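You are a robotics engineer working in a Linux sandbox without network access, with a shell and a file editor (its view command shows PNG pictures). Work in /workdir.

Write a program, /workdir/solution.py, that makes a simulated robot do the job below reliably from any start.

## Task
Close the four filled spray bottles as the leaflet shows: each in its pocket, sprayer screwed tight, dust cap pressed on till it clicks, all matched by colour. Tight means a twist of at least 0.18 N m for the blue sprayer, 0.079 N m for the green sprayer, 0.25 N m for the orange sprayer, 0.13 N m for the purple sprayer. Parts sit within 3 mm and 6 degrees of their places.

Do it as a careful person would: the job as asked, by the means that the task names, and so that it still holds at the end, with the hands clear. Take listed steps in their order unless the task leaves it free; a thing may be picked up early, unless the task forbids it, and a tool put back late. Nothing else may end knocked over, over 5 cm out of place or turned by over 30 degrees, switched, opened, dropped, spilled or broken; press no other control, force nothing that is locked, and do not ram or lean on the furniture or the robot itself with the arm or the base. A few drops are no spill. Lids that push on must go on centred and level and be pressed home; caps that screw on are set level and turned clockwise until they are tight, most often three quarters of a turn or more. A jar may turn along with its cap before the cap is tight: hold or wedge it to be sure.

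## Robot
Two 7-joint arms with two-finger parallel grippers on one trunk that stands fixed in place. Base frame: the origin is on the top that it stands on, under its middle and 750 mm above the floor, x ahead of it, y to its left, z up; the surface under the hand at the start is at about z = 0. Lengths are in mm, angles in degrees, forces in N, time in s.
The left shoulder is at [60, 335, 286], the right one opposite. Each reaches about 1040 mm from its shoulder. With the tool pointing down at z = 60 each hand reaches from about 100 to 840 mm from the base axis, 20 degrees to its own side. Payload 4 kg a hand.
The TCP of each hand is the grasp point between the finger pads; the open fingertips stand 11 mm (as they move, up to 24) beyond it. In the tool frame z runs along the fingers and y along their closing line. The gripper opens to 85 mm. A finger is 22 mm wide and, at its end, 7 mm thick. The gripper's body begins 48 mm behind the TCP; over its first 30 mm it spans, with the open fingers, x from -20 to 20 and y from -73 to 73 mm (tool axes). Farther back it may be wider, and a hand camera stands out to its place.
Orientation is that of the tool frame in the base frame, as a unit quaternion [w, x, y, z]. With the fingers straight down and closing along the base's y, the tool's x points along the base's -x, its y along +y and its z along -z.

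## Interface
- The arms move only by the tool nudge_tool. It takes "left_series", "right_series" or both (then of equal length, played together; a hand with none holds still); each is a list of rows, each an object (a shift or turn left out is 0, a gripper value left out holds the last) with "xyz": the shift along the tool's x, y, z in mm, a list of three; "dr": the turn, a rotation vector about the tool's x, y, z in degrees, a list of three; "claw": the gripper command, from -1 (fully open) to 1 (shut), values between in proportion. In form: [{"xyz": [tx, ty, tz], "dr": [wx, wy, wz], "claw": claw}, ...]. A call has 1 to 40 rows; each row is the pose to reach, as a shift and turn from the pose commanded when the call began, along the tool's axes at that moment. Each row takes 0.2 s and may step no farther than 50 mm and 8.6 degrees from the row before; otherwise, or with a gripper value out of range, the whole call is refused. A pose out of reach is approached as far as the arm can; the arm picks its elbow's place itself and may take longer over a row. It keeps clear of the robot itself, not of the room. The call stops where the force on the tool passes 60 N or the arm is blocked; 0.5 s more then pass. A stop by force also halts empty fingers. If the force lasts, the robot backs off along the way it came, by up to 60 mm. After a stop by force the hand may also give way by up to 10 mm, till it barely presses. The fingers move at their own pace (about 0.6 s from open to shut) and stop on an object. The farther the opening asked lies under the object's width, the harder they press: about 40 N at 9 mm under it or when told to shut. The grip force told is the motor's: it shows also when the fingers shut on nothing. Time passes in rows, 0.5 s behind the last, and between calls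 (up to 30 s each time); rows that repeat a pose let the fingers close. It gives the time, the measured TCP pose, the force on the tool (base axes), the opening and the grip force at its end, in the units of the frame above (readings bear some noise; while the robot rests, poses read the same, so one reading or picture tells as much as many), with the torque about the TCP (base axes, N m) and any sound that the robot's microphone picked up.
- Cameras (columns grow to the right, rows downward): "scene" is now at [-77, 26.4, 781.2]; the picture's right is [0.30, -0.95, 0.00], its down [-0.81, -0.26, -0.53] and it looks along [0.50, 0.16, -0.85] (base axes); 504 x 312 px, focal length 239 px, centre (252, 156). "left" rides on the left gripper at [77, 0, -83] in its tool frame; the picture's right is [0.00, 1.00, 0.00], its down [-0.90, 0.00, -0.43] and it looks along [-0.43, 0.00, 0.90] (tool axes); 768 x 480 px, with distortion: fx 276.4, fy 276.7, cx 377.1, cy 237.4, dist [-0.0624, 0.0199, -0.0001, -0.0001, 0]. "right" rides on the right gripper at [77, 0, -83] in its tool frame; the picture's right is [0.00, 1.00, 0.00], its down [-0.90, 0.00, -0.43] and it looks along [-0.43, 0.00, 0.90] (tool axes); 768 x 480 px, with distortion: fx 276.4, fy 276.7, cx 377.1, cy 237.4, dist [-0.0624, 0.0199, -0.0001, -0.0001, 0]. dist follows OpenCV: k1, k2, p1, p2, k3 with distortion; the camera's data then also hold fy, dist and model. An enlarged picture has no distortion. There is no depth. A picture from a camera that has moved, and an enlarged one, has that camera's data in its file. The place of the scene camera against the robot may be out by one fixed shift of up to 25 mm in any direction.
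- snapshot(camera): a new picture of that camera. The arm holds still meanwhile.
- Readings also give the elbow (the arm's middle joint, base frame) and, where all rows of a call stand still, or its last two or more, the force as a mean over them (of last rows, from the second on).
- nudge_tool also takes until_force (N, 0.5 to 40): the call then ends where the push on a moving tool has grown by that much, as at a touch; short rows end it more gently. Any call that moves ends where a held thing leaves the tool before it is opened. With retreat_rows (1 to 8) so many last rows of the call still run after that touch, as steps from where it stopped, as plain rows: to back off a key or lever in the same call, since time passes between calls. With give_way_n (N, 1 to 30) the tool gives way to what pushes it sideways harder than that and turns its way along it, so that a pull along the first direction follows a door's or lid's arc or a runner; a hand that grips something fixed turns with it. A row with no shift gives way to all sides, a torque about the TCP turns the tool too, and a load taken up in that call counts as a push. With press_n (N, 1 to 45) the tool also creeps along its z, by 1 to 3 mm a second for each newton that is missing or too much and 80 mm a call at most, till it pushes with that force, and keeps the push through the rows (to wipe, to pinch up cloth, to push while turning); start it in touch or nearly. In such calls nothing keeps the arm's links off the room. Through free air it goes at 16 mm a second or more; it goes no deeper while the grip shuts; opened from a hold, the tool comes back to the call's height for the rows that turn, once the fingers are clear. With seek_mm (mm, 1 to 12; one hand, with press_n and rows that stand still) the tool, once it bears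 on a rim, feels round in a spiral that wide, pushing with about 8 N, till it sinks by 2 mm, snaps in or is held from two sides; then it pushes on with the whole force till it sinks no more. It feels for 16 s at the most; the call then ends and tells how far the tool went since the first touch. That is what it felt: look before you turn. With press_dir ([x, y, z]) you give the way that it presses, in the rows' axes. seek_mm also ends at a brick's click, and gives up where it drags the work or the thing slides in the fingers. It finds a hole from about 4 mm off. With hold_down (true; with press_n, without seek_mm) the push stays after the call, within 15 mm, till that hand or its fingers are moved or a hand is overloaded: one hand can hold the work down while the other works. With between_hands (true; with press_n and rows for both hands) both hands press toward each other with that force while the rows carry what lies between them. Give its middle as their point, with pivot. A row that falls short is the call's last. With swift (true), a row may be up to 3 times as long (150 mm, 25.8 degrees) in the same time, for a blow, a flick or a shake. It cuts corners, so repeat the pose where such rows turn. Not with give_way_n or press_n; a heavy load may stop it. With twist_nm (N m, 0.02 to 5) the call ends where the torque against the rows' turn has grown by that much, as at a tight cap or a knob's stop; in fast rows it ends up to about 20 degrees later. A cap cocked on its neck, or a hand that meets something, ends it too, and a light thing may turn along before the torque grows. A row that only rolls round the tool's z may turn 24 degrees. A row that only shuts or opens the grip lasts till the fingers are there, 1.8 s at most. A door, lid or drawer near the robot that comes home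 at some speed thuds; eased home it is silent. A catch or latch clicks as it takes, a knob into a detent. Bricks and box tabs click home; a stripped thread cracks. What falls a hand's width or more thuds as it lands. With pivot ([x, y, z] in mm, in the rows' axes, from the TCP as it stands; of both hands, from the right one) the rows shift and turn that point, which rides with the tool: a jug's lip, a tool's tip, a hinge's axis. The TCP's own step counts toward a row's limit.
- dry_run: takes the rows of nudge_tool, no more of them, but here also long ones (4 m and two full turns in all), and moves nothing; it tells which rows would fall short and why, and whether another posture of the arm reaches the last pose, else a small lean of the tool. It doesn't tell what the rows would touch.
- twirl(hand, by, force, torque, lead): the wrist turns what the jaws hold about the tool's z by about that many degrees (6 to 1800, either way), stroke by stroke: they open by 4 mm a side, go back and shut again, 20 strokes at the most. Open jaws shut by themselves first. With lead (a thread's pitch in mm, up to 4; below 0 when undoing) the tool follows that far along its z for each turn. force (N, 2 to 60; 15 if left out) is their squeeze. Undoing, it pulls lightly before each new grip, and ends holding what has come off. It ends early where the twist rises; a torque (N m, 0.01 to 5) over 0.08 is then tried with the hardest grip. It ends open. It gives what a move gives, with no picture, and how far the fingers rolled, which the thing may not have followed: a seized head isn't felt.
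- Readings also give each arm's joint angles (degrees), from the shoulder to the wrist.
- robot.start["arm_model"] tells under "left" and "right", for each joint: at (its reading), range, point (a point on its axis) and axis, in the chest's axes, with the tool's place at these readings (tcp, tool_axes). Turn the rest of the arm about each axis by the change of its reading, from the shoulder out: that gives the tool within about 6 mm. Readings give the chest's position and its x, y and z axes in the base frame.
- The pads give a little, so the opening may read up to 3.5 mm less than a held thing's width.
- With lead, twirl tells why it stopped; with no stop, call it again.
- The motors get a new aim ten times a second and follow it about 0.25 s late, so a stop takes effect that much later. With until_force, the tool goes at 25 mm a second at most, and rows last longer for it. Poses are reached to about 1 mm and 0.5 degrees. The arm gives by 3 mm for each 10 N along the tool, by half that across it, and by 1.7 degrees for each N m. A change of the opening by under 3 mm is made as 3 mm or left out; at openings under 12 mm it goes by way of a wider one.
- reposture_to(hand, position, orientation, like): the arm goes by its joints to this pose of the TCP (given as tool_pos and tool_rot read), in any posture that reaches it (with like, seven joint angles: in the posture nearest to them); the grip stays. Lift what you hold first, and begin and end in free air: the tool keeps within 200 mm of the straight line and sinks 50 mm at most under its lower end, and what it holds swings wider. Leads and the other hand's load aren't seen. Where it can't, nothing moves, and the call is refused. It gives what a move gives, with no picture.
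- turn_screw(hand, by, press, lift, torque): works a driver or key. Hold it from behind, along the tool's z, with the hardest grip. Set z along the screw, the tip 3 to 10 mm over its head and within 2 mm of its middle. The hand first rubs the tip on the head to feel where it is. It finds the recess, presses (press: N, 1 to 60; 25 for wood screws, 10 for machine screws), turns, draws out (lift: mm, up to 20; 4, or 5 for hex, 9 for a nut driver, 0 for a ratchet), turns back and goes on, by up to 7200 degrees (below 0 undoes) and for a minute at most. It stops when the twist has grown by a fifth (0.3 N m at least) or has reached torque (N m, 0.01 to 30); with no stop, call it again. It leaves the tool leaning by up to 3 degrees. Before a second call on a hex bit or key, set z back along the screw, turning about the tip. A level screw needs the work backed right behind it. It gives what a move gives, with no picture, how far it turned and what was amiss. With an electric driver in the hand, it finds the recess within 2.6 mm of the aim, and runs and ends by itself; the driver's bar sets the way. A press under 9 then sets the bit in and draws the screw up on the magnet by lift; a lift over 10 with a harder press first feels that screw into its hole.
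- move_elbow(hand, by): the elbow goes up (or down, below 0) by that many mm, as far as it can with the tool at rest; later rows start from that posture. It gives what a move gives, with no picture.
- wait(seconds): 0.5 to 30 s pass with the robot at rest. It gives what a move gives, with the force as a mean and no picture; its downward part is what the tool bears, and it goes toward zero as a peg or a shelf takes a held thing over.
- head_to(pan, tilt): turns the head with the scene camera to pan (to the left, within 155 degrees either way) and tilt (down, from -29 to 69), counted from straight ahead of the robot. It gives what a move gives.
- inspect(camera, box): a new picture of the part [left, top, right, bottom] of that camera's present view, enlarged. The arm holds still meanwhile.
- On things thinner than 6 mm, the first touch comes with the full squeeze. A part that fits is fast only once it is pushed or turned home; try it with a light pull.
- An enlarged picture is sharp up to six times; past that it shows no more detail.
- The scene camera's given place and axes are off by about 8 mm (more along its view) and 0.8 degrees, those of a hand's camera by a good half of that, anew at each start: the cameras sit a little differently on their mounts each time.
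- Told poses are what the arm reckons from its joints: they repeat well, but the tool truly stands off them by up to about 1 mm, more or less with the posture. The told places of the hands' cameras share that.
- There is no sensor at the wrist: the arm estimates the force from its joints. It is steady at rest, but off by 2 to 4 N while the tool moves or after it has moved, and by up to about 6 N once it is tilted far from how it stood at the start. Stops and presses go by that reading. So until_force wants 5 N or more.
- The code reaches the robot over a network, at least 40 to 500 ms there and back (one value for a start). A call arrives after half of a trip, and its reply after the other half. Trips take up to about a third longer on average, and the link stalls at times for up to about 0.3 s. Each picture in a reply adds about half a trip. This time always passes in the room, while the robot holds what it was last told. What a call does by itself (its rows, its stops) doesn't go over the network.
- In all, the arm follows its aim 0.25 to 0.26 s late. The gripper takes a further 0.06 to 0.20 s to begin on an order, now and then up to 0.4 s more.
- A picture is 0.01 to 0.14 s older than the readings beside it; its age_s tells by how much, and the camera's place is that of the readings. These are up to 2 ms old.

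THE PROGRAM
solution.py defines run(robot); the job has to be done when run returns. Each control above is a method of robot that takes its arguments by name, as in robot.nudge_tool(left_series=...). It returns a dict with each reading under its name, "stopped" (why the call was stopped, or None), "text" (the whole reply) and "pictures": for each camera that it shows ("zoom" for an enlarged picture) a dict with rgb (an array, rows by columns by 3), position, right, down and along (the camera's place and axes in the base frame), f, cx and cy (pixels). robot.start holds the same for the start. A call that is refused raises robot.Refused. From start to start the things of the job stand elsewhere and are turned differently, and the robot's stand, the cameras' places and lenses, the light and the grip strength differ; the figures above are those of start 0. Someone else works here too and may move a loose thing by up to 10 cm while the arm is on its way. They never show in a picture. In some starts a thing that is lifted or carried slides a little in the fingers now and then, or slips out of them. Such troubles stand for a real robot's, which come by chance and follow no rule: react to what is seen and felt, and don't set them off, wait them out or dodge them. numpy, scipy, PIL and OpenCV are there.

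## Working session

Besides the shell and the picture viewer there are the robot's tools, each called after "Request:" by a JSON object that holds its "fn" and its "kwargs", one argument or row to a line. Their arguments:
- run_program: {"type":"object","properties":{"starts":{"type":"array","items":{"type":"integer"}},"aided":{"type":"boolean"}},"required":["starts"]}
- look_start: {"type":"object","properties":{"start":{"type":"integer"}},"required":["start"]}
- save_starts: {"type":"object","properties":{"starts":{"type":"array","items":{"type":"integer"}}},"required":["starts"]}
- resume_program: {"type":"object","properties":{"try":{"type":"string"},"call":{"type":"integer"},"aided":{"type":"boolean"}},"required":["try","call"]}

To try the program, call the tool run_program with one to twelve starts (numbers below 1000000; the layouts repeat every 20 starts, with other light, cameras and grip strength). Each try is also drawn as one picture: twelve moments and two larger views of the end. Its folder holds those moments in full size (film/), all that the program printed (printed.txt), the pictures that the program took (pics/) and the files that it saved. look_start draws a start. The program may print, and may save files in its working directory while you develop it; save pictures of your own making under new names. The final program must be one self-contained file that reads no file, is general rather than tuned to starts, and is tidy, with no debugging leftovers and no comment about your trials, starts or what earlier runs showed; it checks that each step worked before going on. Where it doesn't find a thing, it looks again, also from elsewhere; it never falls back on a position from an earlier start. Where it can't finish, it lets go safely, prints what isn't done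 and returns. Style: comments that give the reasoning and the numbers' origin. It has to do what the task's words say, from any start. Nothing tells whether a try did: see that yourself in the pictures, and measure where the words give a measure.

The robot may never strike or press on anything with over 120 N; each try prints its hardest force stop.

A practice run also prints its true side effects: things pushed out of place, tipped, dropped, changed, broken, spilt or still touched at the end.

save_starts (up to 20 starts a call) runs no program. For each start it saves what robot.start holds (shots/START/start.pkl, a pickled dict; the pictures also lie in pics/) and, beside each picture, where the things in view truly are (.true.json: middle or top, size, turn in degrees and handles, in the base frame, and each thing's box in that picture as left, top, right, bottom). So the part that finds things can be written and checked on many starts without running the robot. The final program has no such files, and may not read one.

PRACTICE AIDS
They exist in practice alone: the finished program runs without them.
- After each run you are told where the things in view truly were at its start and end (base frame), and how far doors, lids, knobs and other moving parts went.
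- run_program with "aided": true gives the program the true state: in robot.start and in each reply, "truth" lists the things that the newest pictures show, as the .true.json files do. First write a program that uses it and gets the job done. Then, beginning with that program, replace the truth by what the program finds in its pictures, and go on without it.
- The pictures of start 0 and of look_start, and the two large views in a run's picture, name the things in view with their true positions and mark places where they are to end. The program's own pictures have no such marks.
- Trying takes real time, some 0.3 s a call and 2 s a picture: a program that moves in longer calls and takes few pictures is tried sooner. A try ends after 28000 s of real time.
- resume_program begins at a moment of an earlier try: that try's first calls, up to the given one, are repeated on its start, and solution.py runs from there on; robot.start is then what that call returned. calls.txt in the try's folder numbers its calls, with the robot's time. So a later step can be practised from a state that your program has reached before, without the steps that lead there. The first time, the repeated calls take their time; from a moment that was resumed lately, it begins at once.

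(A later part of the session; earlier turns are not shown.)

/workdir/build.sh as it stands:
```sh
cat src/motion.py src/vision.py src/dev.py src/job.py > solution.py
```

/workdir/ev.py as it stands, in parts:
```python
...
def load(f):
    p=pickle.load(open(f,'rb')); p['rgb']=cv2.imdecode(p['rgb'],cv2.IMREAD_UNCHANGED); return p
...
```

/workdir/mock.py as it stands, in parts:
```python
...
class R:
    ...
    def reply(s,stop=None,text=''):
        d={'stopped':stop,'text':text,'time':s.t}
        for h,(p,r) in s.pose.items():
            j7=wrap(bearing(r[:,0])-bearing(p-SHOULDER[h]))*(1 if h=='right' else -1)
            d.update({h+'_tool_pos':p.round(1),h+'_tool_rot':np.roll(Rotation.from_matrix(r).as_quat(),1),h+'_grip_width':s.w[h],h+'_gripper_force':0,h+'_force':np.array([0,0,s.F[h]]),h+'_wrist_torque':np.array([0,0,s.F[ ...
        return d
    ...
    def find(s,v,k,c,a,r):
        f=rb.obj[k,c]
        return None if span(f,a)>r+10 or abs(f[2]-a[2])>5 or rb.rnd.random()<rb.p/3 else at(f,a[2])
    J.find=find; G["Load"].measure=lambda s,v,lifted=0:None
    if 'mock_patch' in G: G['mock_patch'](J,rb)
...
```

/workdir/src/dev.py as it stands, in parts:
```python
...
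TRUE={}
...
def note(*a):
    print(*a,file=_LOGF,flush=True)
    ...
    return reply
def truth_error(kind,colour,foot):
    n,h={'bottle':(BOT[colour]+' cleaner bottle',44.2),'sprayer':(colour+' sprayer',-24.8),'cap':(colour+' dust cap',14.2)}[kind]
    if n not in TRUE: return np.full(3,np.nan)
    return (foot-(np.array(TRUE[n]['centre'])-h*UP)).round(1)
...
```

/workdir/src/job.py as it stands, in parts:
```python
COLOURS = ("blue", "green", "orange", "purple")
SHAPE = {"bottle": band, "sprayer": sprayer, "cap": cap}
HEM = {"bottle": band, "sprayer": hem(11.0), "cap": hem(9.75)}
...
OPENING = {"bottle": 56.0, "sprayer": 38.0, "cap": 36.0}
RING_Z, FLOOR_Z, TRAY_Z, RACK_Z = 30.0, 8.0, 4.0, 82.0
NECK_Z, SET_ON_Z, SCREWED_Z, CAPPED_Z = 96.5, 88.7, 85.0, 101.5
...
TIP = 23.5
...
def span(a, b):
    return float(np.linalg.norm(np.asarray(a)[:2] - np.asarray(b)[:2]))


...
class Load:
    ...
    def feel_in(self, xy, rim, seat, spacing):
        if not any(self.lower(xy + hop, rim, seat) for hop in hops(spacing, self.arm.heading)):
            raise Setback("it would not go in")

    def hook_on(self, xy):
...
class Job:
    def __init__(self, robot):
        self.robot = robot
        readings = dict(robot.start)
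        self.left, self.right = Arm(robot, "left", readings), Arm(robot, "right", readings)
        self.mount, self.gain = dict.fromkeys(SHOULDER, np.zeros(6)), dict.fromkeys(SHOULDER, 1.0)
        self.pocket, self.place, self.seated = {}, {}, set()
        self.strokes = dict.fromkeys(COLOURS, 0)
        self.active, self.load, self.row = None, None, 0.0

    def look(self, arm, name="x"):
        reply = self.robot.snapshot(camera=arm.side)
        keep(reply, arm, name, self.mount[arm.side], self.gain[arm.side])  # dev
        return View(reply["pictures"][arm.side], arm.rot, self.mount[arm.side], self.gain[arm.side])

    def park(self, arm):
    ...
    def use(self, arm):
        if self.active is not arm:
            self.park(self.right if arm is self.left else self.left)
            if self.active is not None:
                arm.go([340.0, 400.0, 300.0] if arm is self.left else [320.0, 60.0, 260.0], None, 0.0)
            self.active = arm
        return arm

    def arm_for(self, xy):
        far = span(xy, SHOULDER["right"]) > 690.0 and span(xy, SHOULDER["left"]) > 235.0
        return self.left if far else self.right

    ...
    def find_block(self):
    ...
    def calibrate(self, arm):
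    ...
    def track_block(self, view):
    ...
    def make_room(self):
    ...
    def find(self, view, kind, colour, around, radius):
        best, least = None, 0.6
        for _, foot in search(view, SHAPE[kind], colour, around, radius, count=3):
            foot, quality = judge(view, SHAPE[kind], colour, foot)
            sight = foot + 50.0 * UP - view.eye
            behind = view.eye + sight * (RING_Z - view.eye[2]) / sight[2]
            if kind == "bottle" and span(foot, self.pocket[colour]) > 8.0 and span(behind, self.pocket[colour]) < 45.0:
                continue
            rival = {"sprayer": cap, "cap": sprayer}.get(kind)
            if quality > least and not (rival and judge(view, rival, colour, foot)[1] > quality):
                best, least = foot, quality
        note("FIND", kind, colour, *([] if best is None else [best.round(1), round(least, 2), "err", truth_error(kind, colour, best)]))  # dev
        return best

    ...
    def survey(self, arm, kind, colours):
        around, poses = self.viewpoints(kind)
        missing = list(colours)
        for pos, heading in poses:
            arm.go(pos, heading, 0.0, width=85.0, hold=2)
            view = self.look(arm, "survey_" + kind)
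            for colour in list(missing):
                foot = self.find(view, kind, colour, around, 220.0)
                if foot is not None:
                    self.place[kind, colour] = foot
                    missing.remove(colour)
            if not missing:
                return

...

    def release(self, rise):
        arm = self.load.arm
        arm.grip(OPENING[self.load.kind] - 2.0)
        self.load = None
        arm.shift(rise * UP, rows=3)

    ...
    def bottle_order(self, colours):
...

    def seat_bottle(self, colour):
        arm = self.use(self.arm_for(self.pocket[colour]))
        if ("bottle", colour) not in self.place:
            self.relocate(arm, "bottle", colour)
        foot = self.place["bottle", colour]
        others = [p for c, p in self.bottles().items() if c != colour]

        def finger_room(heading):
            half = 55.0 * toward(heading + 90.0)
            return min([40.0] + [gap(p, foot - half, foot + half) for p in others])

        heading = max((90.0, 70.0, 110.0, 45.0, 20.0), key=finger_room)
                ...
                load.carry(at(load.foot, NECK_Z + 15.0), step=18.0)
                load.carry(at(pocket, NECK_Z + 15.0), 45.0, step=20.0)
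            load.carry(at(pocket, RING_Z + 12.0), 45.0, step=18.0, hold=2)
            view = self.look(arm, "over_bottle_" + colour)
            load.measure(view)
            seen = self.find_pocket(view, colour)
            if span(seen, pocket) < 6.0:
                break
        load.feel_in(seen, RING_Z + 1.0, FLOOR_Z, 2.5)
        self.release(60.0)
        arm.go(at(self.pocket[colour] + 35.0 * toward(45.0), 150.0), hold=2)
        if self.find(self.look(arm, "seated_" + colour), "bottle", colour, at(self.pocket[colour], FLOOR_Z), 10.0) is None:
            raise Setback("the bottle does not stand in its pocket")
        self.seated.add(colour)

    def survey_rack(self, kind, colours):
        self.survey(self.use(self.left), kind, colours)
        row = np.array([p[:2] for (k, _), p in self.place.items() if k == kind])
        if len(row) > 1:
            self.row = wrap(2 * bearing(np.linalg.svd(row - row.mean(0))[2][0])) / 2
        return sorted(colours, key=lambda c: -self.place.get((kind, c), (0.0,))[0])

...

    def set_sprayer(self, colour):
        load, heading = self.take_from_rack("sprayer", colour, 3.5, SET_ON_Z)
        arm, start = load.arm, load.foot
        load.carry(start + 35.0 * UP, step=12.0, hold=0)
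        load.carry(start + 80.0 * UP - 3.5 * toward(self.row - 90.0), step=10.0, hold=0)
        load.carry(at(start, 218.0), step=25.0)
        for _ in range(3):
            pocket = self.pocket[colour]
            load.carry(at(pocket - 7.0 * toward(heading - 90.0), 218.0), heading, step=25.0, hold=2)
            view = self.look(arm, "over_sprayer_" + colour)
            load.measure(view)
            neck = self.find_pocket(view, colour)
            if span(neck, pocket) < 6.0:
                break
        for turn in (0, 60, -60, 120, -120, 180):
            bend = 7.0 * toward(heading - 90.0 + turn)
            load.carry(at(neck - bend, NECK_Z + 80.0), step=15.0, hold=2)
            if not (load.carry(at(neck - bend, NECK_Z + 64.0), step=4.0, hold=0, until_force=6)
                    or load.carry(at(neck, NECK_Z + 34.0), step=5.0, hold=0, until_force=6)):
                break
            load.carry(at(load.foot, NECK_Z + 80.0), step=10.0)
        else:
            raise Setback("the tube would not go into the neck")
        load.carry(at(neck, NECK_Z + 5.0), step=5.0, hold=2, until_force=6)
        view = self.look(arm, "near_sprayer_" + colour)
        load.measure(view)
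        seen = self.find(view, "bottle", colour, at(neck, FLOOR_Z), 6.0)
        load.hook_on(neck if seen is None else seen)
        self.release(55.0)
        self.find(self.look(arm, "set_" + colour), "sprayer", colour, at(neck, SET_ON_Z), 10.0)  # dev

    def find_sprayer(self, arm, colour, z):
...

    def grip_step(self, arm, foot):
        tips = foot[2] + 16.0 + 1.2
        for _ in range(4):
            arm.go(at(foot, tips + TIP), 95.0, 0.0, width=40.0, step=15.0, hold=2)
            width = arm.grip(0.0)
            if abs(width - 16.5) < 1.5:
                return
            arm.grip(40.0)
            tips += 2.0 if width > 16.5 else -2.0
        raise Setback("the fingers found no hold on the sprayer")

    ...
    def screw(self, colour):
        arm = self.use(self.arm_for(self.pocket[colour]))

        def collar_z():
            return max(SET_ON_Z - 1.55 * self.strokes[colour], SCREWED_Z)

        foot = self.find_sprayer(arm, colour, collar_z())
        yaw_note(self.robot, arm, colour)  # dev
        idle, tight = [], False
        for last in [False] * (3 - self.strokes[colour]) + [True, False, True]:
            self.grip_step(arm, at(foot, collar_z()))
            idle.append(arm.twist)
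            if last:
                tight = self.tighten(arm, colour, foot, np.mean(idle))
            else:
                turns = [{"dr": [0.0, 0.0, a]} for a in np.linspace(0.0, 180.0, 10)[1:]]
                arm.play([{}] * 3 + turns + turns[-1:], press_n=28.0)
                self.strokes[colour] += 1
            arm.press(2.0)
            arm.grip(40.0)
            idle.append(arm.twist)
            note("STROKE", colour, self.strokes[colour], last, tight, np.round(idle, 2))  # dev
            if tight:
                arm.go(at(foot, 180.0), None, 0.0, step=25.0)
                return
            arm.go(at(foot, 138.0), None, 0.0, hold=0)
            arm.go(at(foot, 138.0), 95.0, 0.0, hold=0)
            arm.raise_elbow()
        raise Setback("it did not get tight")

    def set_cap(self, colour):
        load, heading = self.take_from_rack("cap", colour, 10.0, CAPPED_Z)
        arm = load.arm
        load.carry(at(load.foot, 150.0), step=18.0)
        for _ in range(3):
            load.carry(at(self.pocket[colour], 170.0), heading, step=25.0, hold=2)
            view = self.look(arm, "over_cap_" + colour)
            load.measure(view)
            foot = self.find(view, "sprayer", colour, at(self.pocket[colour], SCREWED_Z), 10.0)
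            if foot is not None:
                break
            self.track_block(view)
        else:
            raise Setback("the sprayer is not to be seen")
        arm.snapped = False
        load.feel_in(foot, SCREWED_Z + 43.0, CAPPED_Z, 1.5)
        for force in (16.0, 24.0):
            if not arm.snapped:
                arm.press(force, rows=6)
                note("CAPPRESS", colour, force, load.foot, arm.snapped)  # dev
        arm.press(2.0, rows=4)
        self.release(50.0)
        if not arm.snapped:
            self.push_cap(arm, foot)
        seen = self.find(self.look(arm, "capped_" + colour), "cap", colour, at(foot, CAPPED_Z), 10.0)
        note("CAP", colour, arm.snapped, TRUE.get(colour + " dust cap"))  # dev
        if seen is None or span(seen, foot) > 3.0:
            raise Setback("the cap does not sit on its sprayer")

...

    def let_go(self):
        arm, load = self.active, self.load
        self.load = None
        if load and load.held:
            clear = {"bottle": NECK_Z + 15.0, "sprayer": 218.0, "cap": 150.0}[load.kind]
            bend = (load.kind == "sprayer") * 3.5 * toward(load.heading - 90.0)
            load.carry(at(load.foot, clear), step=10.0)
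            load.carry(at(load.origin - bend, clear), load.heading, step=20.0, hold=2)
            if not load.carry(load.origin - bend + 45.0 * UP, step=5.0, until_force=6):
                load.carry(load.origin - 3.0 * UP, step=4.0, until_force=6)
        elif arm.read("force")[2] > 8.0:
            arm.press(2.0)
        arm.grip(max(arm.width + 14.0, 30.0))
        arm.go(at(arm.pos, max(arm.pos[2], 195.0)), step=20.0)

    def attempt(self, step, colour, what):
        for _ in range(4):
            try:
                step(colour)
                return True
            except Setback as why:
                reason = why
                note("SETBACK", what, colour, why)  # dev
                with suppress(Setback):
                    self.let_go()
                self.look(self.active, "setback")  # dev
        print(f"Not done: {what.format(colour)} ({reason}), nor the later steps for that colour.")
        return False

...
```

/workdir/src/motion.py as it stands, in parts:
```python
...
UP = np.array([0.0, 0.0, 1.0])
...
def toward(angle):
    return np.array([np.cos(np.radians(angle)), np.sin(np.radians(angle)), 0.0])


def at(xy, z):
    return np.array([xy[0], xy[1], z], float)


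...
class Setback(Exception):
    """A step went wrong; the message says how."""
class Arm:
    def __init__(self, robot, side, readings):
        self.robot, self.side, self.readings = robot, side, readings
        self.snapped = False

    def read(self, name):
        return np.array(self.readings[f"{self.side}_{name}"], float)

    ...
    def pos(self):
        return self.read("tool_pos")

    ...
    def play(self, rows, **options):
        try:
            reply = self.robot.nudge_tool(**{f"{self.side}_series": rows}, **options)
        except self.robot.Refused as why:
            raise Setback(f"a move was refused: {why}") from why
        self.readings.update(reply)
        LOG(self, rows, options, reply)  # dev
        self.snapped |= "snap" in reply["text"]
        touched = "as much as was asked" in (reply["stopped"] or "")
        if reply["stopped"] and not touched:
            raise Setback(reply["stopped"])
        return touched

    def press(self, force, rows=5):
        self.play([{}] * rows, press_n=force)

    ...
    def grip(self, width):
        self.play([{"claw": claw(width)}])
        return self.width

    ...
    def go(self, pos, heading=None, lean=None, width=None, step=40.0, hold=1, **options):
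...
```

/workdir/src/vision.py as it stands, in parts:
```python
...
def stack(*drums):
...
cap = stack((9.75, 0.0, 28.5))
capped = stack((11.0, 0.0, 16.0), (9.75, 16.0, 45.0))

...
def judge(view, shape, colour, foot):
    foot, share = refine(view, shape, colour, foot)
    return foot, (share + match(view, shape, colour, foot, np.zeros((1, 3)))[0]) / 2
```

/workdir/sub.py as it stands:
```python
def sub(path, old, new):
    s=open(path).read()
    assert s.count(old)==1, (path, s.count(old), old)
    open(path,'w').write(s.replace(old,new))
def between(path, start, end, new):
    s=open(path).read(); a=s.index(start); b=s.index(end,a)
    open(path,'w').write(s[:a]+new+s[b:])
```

View /workdir/pics/m.png

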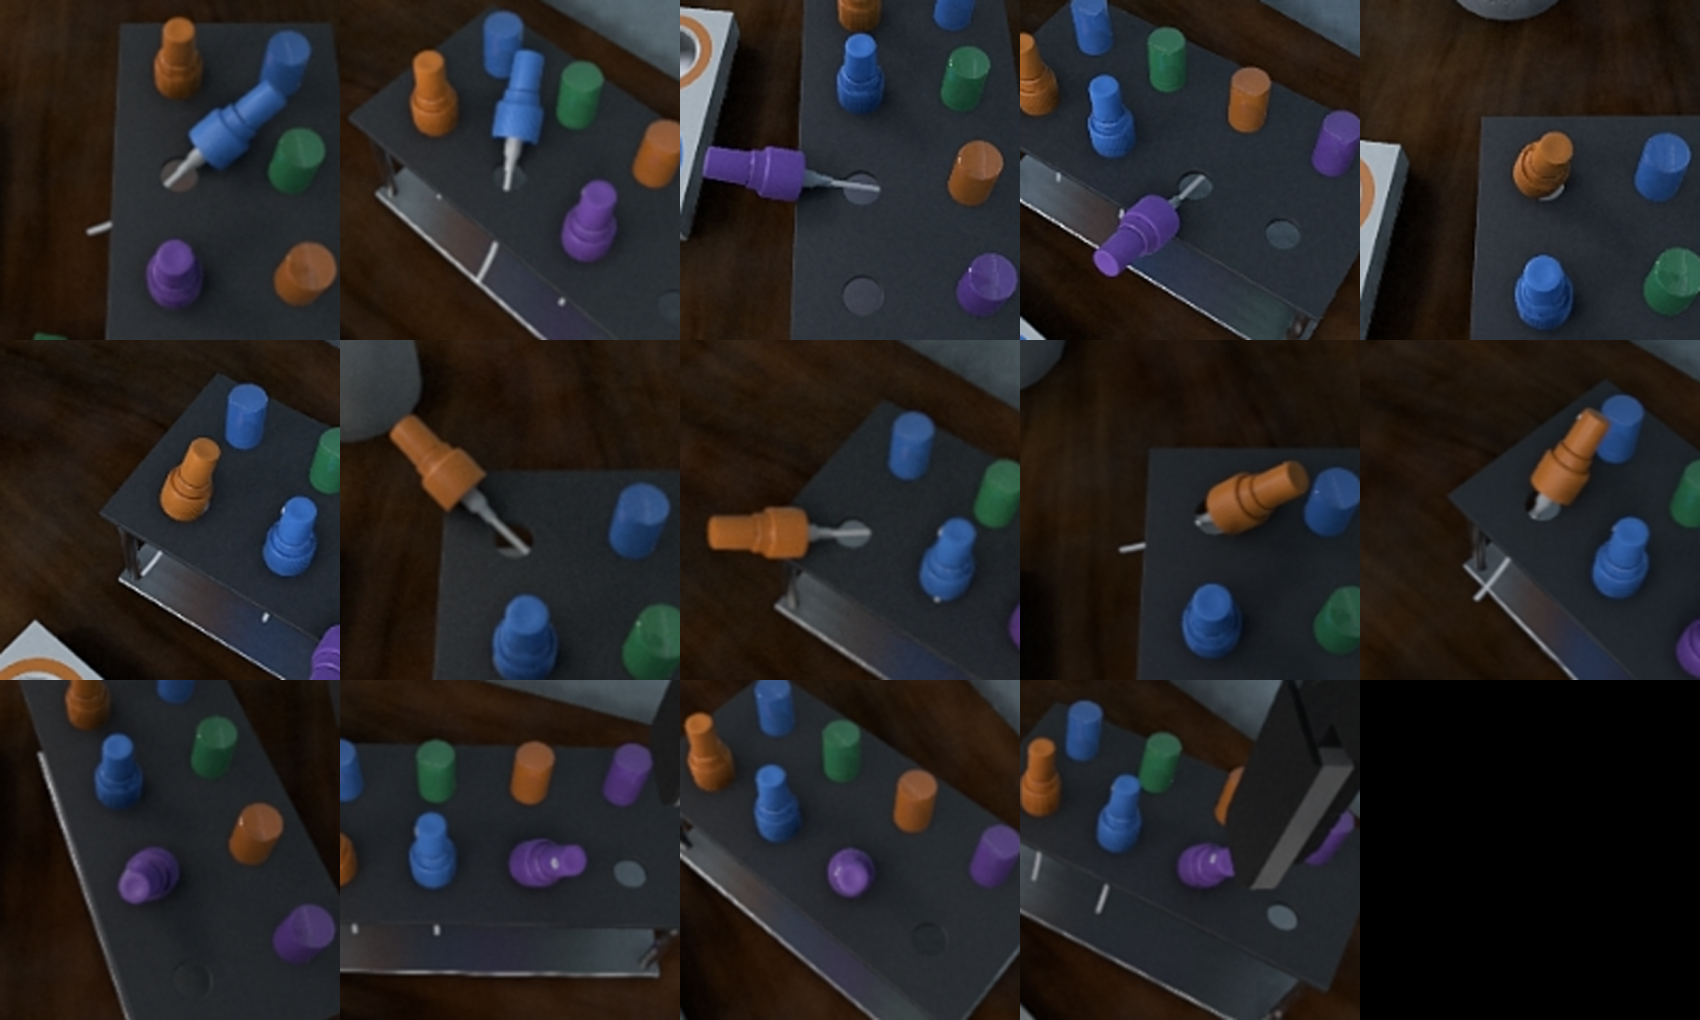

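```bash
cd /workdir; cp -r src old/src_023; python3 - <<'E'
from sub import *
J='src/job.py'; M='src/motion.py'; V='src/vision.py'
sub(V,'capped = stack((11.0, 0.0, 16.0), (9.75, 16.0, 45.0))','capped = stack((11.0, 0.0, 16.0), (9.4, 16.0, 43.3))')
sub(M,'''        self.snapped = False

''','''
''')
sub(M,'''        self.snapped |= "snap" in reply["text"]
''','''        self.readings["snapped"] |= "snap" in reply["text"]
''')
sub(J,'SHAPE = {"bottle": band, "sprayer": sprayer, "cap": cap}','SHAPE = {"bottle": band, "sprayer": sprayer, "cap": cap, "capped": capped}\nRIVAL = {"sprayer": cap, "cap": sprayer, "capped": sprayer}')
sub(J,'''        readings = dict(robot.start)
        self.left, self.right = Arm(robot, "left", readings), Arm(robot, "right", readings)''','''        self.readings = dict(robot.start, snapped=False)
        self.left, self.right = Arm(robot, "left", self.readings), Arm(robot, "right", self.readings)''')
sub(J,'self.pocket, self.place, self.seated = {}, {}, set()','self.pocket, self.place, self.seated, self.brought = {}, {}, set(), set()')
sub(J,'''            rival = {"sprayer": cap, "cap": sprayer}.get(kind)
            if quality > least and not (rival and judge(view, rival, colour, foot)[1] > quality):''','''            if kind == "cap" and span(foot, self.pocket[colour]) < 30.0:
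                continue
            if quality > least and not (kind in RIVAL and judge(view, RIVAL[kind], colour, foot)[1] > quality):''')
sub(J,'''    def seat_bottle(self, colour):
        arm = self.use(self.arm_for(self.pocket[colour]))
''','''    def find_in_place(self, kind, colour, z):
        arm = self.use(self.arm_for(self.pocket[colour]))
        for heading, height in ((95.0, 172.0), (20.0, 200.0), (-60.0, 172.0)):
            pocket = self.pocket[colour]
            arm.go(at(pocket, max(height, min(arm.pos[2], 200.0))), heading, 0.0, width=40.0, hold=2)
            view = self.look(arm, f"inplace_{kind}_{colour}")
            foot = self.find(view, kind, colour, at(pocket, z), 10.0)
            if foot is not None and span(foot, pocket) < 4.5:
                return foot
            self.track_block(view)
        return None

    def arrived(self, kind, colour, z):
        if (kind, colour) in self.brought and self.find_in_place(kind, colour, z) is not None:
            return True
        self.brought.discard((kind, colour))
        return False

    def confirm(self, arm, kind, colour, foot):
        seen = self.find(self.look(arm, f"placed_{kind}_{colour}"), kind, colour, foot, 10.0)
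        if seen is None or span(seen, foot) > 4.0:
            raise Setback("it is not to be seen in its place")

    def seat_bottle(self, colour):
        if not self.arrived("bottle", colour, FLOOR_Z):
            self.fetch_bottle(colour)
        self.seated.add(colour)

    def fetch_bottle(self, colour):
        arm = self.use(self.arm_for(self.pocket[colour]))
''')
between(J,'''        load.feel_in(seen, RING_Z + 1.0, FLOOR_Z, 2.5)''','''    def survey_rack''','''        self.brought.add(("bottle", colour))
        load.feel_in(seen, RING_Z + 1.0, FLOOR_Z, 2.5)
        self.release(60.0)
        arm.go(at(seen + 35.0 * toward(45.0), 150.0), hold=2)
        self.confirm(arm, "bottle", colour, at(seen, FLOOR_Z))

''')
sub(J,'''    def set_sprayer(self, colour):
''','''    def set_sprayer(self, colour):
        if self.arrived("sprayer", colour, SET_ON_Z):
            return
''')
sub(J,'''        for turn in (0, 60, -60, 120, -120, 180):''','''        self.brought.add(("sprayer", colour))
        for turn in (0, 60, -60, 120, -120, 180):''')
between(J,'''        load.hook_on(neck if seen is None else seen)''','''    def grip_step''','''        neck = neck if seen is None else seen
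        load.hook_on(neck)
        self.release(55.0)
        self.confirm(arm, "sprayer", colour, at(neck, SET_ON_Z))

''')
sub(J,'''        arm = self.use(self.arm_for(self.pocket[colour]))

        def collar_z():''','''        def collar_z():''')
sub(J,'''        foot = self.find_sprayer(arm, colour, collar_z())
''','''        foot = self.find_in_place("sprayer", colour, collar_z())
        if foot is None:
            raise Setback("the sprayer does not sit on its bottle")
        arm = self.active
''')
sub(J,'''    def set_cap(self, colour):
        load, heading''','''    def set_cap(self, colour):
        if not self.arrived("capped", colour, SCREWED_Z):
            self.fetch_cap(colour)
        if not self.readings["snapped"]:
            self.push_cap(colour)
        note("CAP", colour, self.readings["snapped"], TRUE.get(colour + " dust cap"))  # dev
        if not self.readings["snapped"]:
            raise Setback("it did not click")

    def fetch_cap(self, colour):
        load, heading''')
between(J,'''        arm.snapped = False
        load.feel_in''','''    def let_go''','''        self.readings["snapped"] = False
        self.brought.add(("capped", colour))
        load.feel_in(foot, SCREWED_Z + 43.0, CAPPED_Z, 1.5)
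        self.load = None
        for force in (16.0, 24.0):
            if not self.readings["snapped"]:
                arm.press(force, rows=6)
                note("CAPPRESS", colour, force, load.foot, self.readings["snapped"])  # dev
        arm.press(2.0, rows=4)
        self.release(arm, "cap", 50.0)
        self.confirm(arm, "capped", colour, foot)

    def push_cap(self, colour):
        foot = self.find_in_place("capped", colour, SCREWED_Z)
        if foot is None:
            raise Setback("the cap does not sit on its sprayer")
        arm, top = self.active, at(foot, CAPPED_Z + 28.5 + TIP)
        arm.grip(0.0)
        arm.go(top + 10.0 * UP, hold=2)
        arm.go(top - 4.0 * UP, step=3.0, until_force=6)
        arm.press(26.0, rows=7)
        arm.press(2.0, rows=4)
        arm.go(top + 35.0 * UP, width=36.0, hold=2)

''')
sub(J,'''    def release(self, rise):
        arm = self.load.arm
        arm.grip(OPENING[self.load.kind] - 2.0)
        self.load = None
''','''    def release(self, arm, kind, rise):
        self.load = None
        arm.grip(OPENING[kind] - 2.0)
''')
sub(J,'self.release(60.0)','self.release(arm, "bottle", 60.0)')
sub(J,'self.release(55.0)','self.release(arm, "sprayer", 55.0)')
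s=open(J).read(); s=s[:s.index('    def attempt(')]+'''    def prepare(self):
        self.find_block()
        self.calibrate(self.right)
        self.make_room()
        self.calibrate(self.use(self.left))

    def attempt(self, what, step, *arguments):
        for _ in range(4):
            try:
                step(*arguments)
                return True
            except Setback as why:
                reason = why
                note("SETBACK", what, why)  # dev
                with suppress(Setback):
                    self.let_go()
                self.look(self.active, "setback")  # dev
        print(f"Not done: {what} ({reason}), nor the steps that follow on it.")
        return False

    def stage(self, what, step, colours):
        return [c for c in colours if self.attempt(what.format(c), step, c)]

    def do(self):
        if self.attempt("finding the capping block", self.prepare):
            self.survey(self.right, "bottle", COLOURS)
            going = self.stage("the {} bottle into its pocket", self.seat_bottle, self.bottle_order(COLOURS))
            going = self.stage("the {} sprayer onto its bottle", self.set_sprayer, self.survey_rack("sprayer", going))
            going.sort(key=lambda c: self.arm_for(self.pocket[c]).side)
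            going = self.stage("the {} sprayer screwed tight", self.screw, going)
            going = self.stage("the {} cap pressed on", self.set_cap, self.survey_rack("cap", going))
            if len(going) == len(COLOURS):
                print("All four bottles are closed.")
        with suppress(Setback):
            self.park(self.active or self.left)


def run(robot):
    Job(robot).do()
'''
open(J,'w').write(s)
sub(J,'''        for pos, heading in poses:
            arm.go(pos, heading, 0.0, width=85.0, hold=2)
            view = self.look(arm, "survey_" + kind)
            for colour in list(missing):''','''        for pos, heading in poses:
            with suppress(Setback):
                self.use(arm).go(pos, heading, 0.0, width=85.0, hold=2)
            view = self.look(arm, "survey_" + kind)
            for colour in list(missing):''')
sub(J,'self.survey(self.use(self.left), kind, colours)','self.survey(self.left, kind, colours)')
sub(J,'''        arm, load = self.active, self.load
''','''        arm, load = self.active or self.left, self.load
''')
sub('src/dev.py',"""def truth_error(kind,colour,foot):
""","""def truth_error(kind,colour,foot):
    kind=kind.replace('capped','sprayer')
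""")
sub('mock.py',"f=rb.obj[k,c]\n","""if k=='capped':
            if span(rb.obj['cap',c],rb.pk[c])>9: return None
            k='sprayer'
        if k=='sprayer' and a[2]==85: a=at(a,88.)
        f=rb.obj[k,c]
""")
sub('mock.py','G["Load"].measure=lambda s,v,lifted=0:None','G["Load"].measure=lambda s,v,lifted=0:True')
E
sh build.sh; python3 mock.py 8 2>&1 | cut -c1-200
```

```text
All four bottles are closed.
seed 0 t 707 calls 353 [8, 89, 102, 8, 89, 102, 8, 89, 102, 8, 89, 102]
Not done: the blue bottle into its pocket (it is not to be seen in its place), nor the steps that follow on it.
Not done: the orange bottle into its pocket (it is not to be seen in its place), nor the steps that follow on it.
Not done: the purple bottle into its pocket (it is not to be seen in its place), nor the steps that follow on it.
Not done: the green cap pressed on (the cap is not where it was), nor the steps that follow on it.
seed 1 t 2031 calls 837 [8, 82, 82, 8, 89, 82, 8, 82, 82, 8, 82, 82]
All four bottles are closed.
seed 2 t 922 calls 444 [8, 89, 102, 8, 89, 102, 8, 89, 102, 8, 89, 102]
Not done: the green bottle into its pocket (it is not to be seen in its place), nor the steps that follow on it.
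Not done: the purple sprayer onto its bottle (the collar would not go over the neck), nor the steps that follow on it.
Not done: the orange cap pressed on (the held thing left the tool), nor the steps that follow on it.
seed 3 t 2879 calls 1216 [8, 89, 102, 8, 82, 82, 8, 89, 82, 8, 82, 82]
All four bottles are closed.
seed 4 t 966 calls 460 [8, 89, 102, 8, 89, 102, 8, 89, 102, 8, 89, 102]
Not done: the green bottle into its pocket (it would not go in), nor the steps that follow on it.
Not done: the orange sprayer onto its bottle (the sprayer is not where it was), nor the steps that follow on it.
Not done: the purple cap pressed on (it would not go in), nor the steps that follow on it.
Not done: the blue cap pressed on (it would not go in), nor the steps that follow on it.
seed 5 t 2658 calls 1107 [8, 89, 82, 4, 82, 82, 8, 82, 82, 8, 89, 82]
All four bottles are closed.
seed 6 t 1021 calls 486 [8, 89, 102, 8, 89, 102, 8, 89, 102, 8, 89, 102]
Not done: the blue bottle into its pocket (it would not go in), nor the steps that follow on it.
Not done: the orange bottle into its pocket (the bottle is not where it was), nor the steps that follow on it.
Not done: the purple bottle into its pocket (it would not go in), nor the steps that follow on it.
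seed 7 t 1982 calls 798 [4, 82, 82, 8, 89, 102, 4, 82, 82, 4, 82, 82]
```

```bash
cd /workdir; python3 - <<'E'
from sub import *
J='src/job.py'
sub(J,'''        for heading, height in ((95.0, 172.0), (20.0, 200.0), (-60.0, 172.0)):
            pocket = self.pocket[colour]
            arm.go(at(pocket, max(height, min(arm.pos[2], 200.0))), heading, 0.0, width=40.0, hold=2)
''','''        for heading in (95.0, 20.0, -60.0):
            pocket = self.pocket[colour]
            arm.go(at(pocket, 180.0), heading, 0.0, width=40.0, hold=2)
            if kind == "bottle":
                arm.go(at(pocket + 35.0 * toward(heading), 150.0), hold=2)
''')
E
sh build.sh; python3 mock.py 1
```

```text
All four bottles are closed.
seed 0 t 707 calls 353 [8, 89, 102, 8, 89, 102, 8, 89, 102, 8, 89, 102]
```

Request:
{"fn": "run_program", "kwargs": {
  "starts": [40,41,42,44,46,49,50,51,52,55,57,58],
  "aided": true
}}

```text
start 40: the program ran to its end; ended at 758 s after 510 calls; force stops 0; side effects: none; picture: runs/024_start40/film.png
truly, at the start (base frame, mm): fresh cleaner bottle middle [300.0, 75.0, 48.0], turned 4.0 degrees; mint cleaner bottle middle [397.0, 81.0, 48.0], turned 44.0 degrees; orange cleaner bottle middle [303.0, 15.0, 48.0], turned 84.0 degrees; lavender cleaner bottle middle [401.0, 21.0, 48.0], turned 124.0 degrees; blue sprayer middle [308.0, 376.0, 57.0], turned -80.0 degrees; blue dust cap middle [250.0, 416.0, 96.0], turned 10.0 degrees; green sprayer middle [406.0, 393.0, 57.0], turned -80.0 degrees; green dust cap middle [299.0, 425.0, 96.0], turned 10.0 degrees; orange sprayer middle [259.0, 367.0, 57.0], turned -80.0 degrees; orange dust cap middle [348.0, 434.0, 96.0], turned 10.0 degrees; purple sprayer middle [357.0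, 384.0, 57.0], turned -80.0 degrees; purple dust cap middle [397.0, 442.0, 96.0], turned 10.0 degrees; purple sprayer button middle [357.0, 384.0, 114.0], slid to -0.0 (shut 0.0, open 6.0); green sprayer button middle [406.0, 393.0, 114.0], slid to -0.0 (shut 0.0, open 6.0); blue sprayer button middle [308.0, 376.0, 114.0], slid to -0.0 (shut 0.0, open 6.0); filled bottle tray middle [350.0, 48.0, 6.0], turned -86.0 degrees
truly, at the end (base frame, mm): fresh cleaner bottle middle [340.0, 258.0, 52.0], turned 55.0 degrees; mint cleaner bottle middle [339.0, 183.0, 52.0], turned -149.0 degrees; orange cleaner bottle middle [264.0, 259.0, 52.0], turned 138.0 degrees; lavender cleaner bottle middle [264.0, 183.0, 52.0], turned -67.0 degrees; blue sprayer middle [340.0, 258.0, 60.0], turned -99.0 degrees; green sprayer middle [339.0, 183.0, 60.0], turned 3.0 degrees; green dust cap middle [339.0, 183.0, 116.0], turned -28.0 degrees; orange sprayer middle [264.0, 259.0, 60.0], turned -101.0 degrees; orange dust cap middle [264.0, 259.0, 116.0], turned -21.0 degrees; purple sprayer middle [264.0, 183.0, 60.0], turned -2.0 degrees; purple dust cap middle [264.0, 183.0, 116.0], turned -36.0 degrees; dust cap middle [395.0, -248.0, 112.0], turned 40.0 degrees; black spray button middle [395.0, -248.0, 113.0], slid to -0.0 (shut 0.0, open 6.0); sprayer middle [395.0, -248.0, 56.0], turned 40.0 degrees; dust cap middle [472.0, -277.0, 112.0], turned -70.0 degrees; white spray button middle [472.0, -277.0, 113.0], slid to -0.0 (shut 0.0, open 6.0)
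truly, parts that move: purple sprayer button slides from 0 (shut) to 6 (open) mm: -0 at the start, -0 to -0 on the way, -0 at the end; green sprayer button slides from 0 (shut) to 6 (open) mm: -0 at the start, -0 to -0 on the way, -0 at the end; blue sprayer button slides from 0 (shut) to 6 (open) mm: -0 at the start, -0 to -0 on the way, -0 at the end; orange sprayer button slides from 0 (shut) to 6 (open) mm: -0 at the start, -0 to -0 on the way, -0 at the end; black spray button slides from 0 (shut) to 6 (open) mm: -0 at the start, -0 to -0 on the way, -0 at the end; white spray button slides from 0 (shut) to 6 (open) mm: -0 at the start, -0 to -0 on the way, -0 at the end
Not done: the blue sprayer screwed tight (stopped in row 3 (right hand): the arm was blocked; the commanded pose is now the measured one), nor the steps that follow on it.

start 41: the program ran to its end; ended at 878 s after 575 calls; force stops 0; side effects: none; picture: runs/024_start41/film.png
truly, at the start (base frame, mm): fresh cleaner bottle middle [265.0, 120.0, 48.0], turned -10.0 degrees; mint cleaner bottle middle [361.0, 104.0, 48.0], turned 30.0 degrees; orange cleaner bottle middle [254.0, 61.0, 48.0], turned 70.0 degrees; lavender cleaner bottle middle [350.0, 44.0, 48.0], turned 110.0 degrees; blue sprayer middle [249.0, 453.0, 57.0], turned -102.0 degrees; blue dust cap middle [211.0, 513.0, 96.0], turned -12.0 degrees; green sprayer middle [347.0, 433.0, 57.0], turned -102.0 degrees; green dust cap middle [260.0, 502.0, 96.0], turned -12.0 degrees; orange sprayer middle [201.0, 464.0, 57.0], turned -102.0 degrees; orange dust cap middle [309.0, 492.0, 96.0], turned -12.0 degrees; purple sprayer middle [298.0, 443.0, 57.0], turned -102.0 degrees; purple dust cap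 middle [358.0, 482.0, 96.0], turned -12.0 degrees; purple sprayer button middle [298.0, 443.0, 114.0], slid to -0.0 (shut 0.0, open 6.0); green sprayer button middle [347.0, 433.0, 114.0], slid to -0.0 (shut 0.0, open 6.0); blue sprayer button middle [249.0, 453.0, 114.0], slid to -0.0 (shut 0.0, open 6.0); dust cap middle [345.0, -198.0, 112.0], turned 40.0 degrees
truly, at the end (base frame, mm): fresh cleaner bottle middle [289.0, 308.0, 52.0], turned 51.0 degrees; mint cleaner bottle middle [289.0, 234.0, 52.0], turned -62.0 degrees; orange cleaner bottle middle [214.0, 309.0, 52.0], turned 100.0 degrees; lavender cleaner bottle middle [214.0, 233.0, 52.0], turned -108.0 degrees; blue sprayer middle [289.0, 308.0, 60.0], turned -80.0 degrees; blue dust cap middle [211.0, 513.0, 96.0], turned -12.0 degrees; green sprayer middle [289.0, 234.0, 60.0], turned 108.0 degrees; green dust cap middle [289.0, 234.0, 116.0], turned -24.0 degrees; orange sprayer middle [214.0, 309.0, 60.0], turned -108.0 degrees; orange dust cap middle [309.0, 492.0, 96.0], turned -12.0 degrees; purple sprayer middle [214.0, 233.0, 60.0], turned -24.0 degrees; purple dust cap middle [214.0, 233.0, 116.0], turned -34.0 degrees; dust cap middle [345.0, -198.0, 112.0], turned 40.0 degrees; black spray button middle [345.0, -198.0, 113.0], slid to -0.0 (shut 0.0, open 6.0); dust cap middle [422.0, -227.0, 112.0], turned -70.0 degrees; white spray button middle [422.0, -227.0, 113.0], slid to -0.0 (shut 0.0, open 6.0)
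truly, parts that move: purple sprayer button slides from 0 (shut) to 6 (open) mm: -0 at the start, -0 to -0 on the way, -0 at the end; green sprayer button slides from 0 (shut) to 6 (open) mm: -0 at the start, -0 to -0 on the way, -0 at the end; blue sprayer button slides from 0 (shut) to 6 (open) mm: -0 at the start, -0 to -0 on the way, -0 at the end; orange sprayer button slides from 0 (shut) to 6 (open) mm: -0 at the start, -0 to -0 on the way, -0 at the end; black spray button slides from 0 (shut) to 6 (open) mm: -0 at the start, -0 to -0 on the way, -0 at the end; white spray button slides from 0 (shut) to 6 (open) mm: -0 at the start, -0 to -0 on the way, -0 at the end; pink spray button slides from 0 (shut) to 6 (open) mm: -0 at the start, -0 to -0 on the way, -0 at the end
Not done: the blue sprayer screwed tight (stopped in row 3 (right hand): the arm was blocked; the commanded pose is now the measured one), nor the steps that follow on it.
Not done: the orange sprayer screwed tight (stopped in row 3 (right hand): the arm was blocked; the commanded pose is now the measured one), nor the steps that follow on it.

start 42: the program ran to its end; ended at 1122 s after 588 calls; force stops 0; side effects: none; picture: runs/024_start42/film.png
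truly, at the start (base frame, mm): fresh cleaner bottle middle [330.0, 56.0, 48.0], turned 12.0 degrees; mint cleaner bottle middle [425.0, 76.0, 48.0], turned 52.0 degrees; orange cleaner bottle middle [342.0, -3.0, 48.0], turned 92.0 degrees; lavender cleaner bottle middle [437.0, 17.0, 48.0], turned 132.0 degrees; blue sprayer middle [315.0, 388.0, 57.0], turned -83.0 degrees; blue dust cap middle [260.0, 432.0, 96.0], turned 7.0 degrees; green sprayer middle [415.0, 400.0, 57.0], turned -83.0 degrees; green dust cap middle [309.0, 438.0, 96.0], turned 7.0 degrees; orange sprayer middle [266.0, 382.0, 57.0], turned -83.0 degrees; orange dust cap middle [359.0, 444.0, 96.0], turned 7.0 degrees; purple sprayer middle [365.0, 394.0, 57.0], turned -83.0 degrees; purple dust cap middle [409.0, 450.0, 96.0], turned 7.0 degrees; purple sprayer button middle [365.0, 394.0, 114.0], slid to -0.0 (shut 0.0, open 6.0); green sprayer button middle [415.0, 400.0, 114.0], slid to -0.0 (shut 0.0, open 6.0); blue sprayer button middle [315.0, 388.0, 114.0], slid to -0.0 (shut 0.0, open 6.0); filled bottle tray middle [383.0, 37.0, 6.0], turned -78.0 degrees
truly, at the end (base frame, mm): fresh cleaner bottle middle [340.0, 258.0, 52.0], turned 65.0 degrees; mint cleaner bottle middle [340.0, 184.0, 52.0], turned -141.0 degrees; orange cleaner bottle middle [265.0, 259.0, 52.0], turned 54.0 degrees; lavender cleaner bottle middle [265.0, 183.0, 52.0], turned 26.0 degrees; blue sprayer middle [340.0, 258.0, 60.0], turned -98.0 degrees; green sprayer middle [340.0, 184.0, 60.0], turned 4.0 degrees; green dust cap middle [340.0, 184.0, 116.0], turned -28.0 degrees; orange sprayer middle [265.0, 259.0, 60.0], turned 166.0 degrees; orange dust cap middle [359.0, 444.0, 96.0], turned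 7.0 degrees; purple sprayer middle [265.0, 183.0, 60.0], turned 82.0 degrees; dust cap middle [395.0, -248.0, 112.0], turned 40.0 degrees; black spray button middle [395.0, -248.0, 113.0], slid to -0.0 (shut 0.0, open 6.0); sprayer middle [395.0, -248.0, 56.0], turned 40.0 degrees; dust cap middle [472.0, -277.0, 112.0], turned -70.0 degrees; white spray button middle [472.0, -277.0, 113.0], slid to -0.0 (shut 0.0, open 6.0); sprayer middle [472.0, -277.0, 56.0], turned -70.0 degrees
truly, parts that move: purple sprayer button slides from 0 (shut) to 6 (open) mm: -0 at the start, -0 to -0 on the way, -0 at the end; green sprayer button slides from 0 (shut) to 6 (open) mm: -0 at the start, -0 to -0 on the way, -0 at the end; blue sprayer button slides from 0 (shut) to 6 (open) mm: -0 at the start, -0 to -0 on the way, -0 at the end; orange sprayer button slides from 0 (shut) to 6 (open) mm: -0 at the start, -0 to -0 on the way, -0 at the end; black spray button slides from 0 (shut) to 6 (open) mm: -0 at the start, -0 to -0 on the way, -0 at the end; white spray button slides from 0 (shut) to 6 (open) mm: -0 at the start, -0 to -0 on the way, -0 at the end
Not done: the blue sprayer screwed tight (stopped in row 3 (right hand): the arm was blocked; the commanded pose is now the measured one), nor the steps that follow on it.
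Not done: the orange sprayer screwed tight (stopped in row 3 (right hand): the arm was blocked; the commanded pose is now the measured one), nor the steps that follow on it.

start 44: the program ran to its end; ended at 825 s after 538 calls; force stops 0; side effects: none; picture: runs/024_start44/film.png
truly, at the start (base frame, mm): fresh cleaner bottle middle [286.0, 115.0, 48.0], turned 3.0 degrees; mint cleaner bottle middle [384.0, 121.0, 48.0], turned 43.0 degrees; orange cleaner bottle middle [290.0, 55.0, 48.0], turned 83.0 degrees; lavender cleaner bottle middle [387.0, 61.0, 48.0], turned 123.0 degrees; blue sprayer middle [259.0, 459.0, 57.0], turned -84.0 degrees; blue dust cap middle [204.0, 504.0, 96.0], turned 6.0 degrees; green sprayer middle [358.0, 469.0, 57.0], turned -84.0 degrees; green dust cap middle [254.0, 509.0, 96.0], turned 6.0 degrees; orange sprayer middle [209.0, 454.0, 57.0], turned -84.0 degrees; orange dust cap middle [304.0, 514.0, 96.0], turned 6.0 degrees; purple sprayer middle [309.0, 464.0, 57.0], turned -84.0 degrees; purple dust cap middle [354.0, 519.0, 96.0], turned 6.0 degrees; green sprayer button middle [358.0, 469.0, 114.0], slid to -0.0 (shut 0.0, open 6.0); purple sprayer button middle [309.0, 464.0, 114.0], slid to -0.0 (shut 0.0, open 6.0); blue sprayer button middle [259.0, 459.0, 114.0], slid to -0.0 (shut 0.0, open 6.0); orange sprayer button middle [209.0, 454.0, 114.0], slid to -0.0 (shut 0.0, open 6.0)
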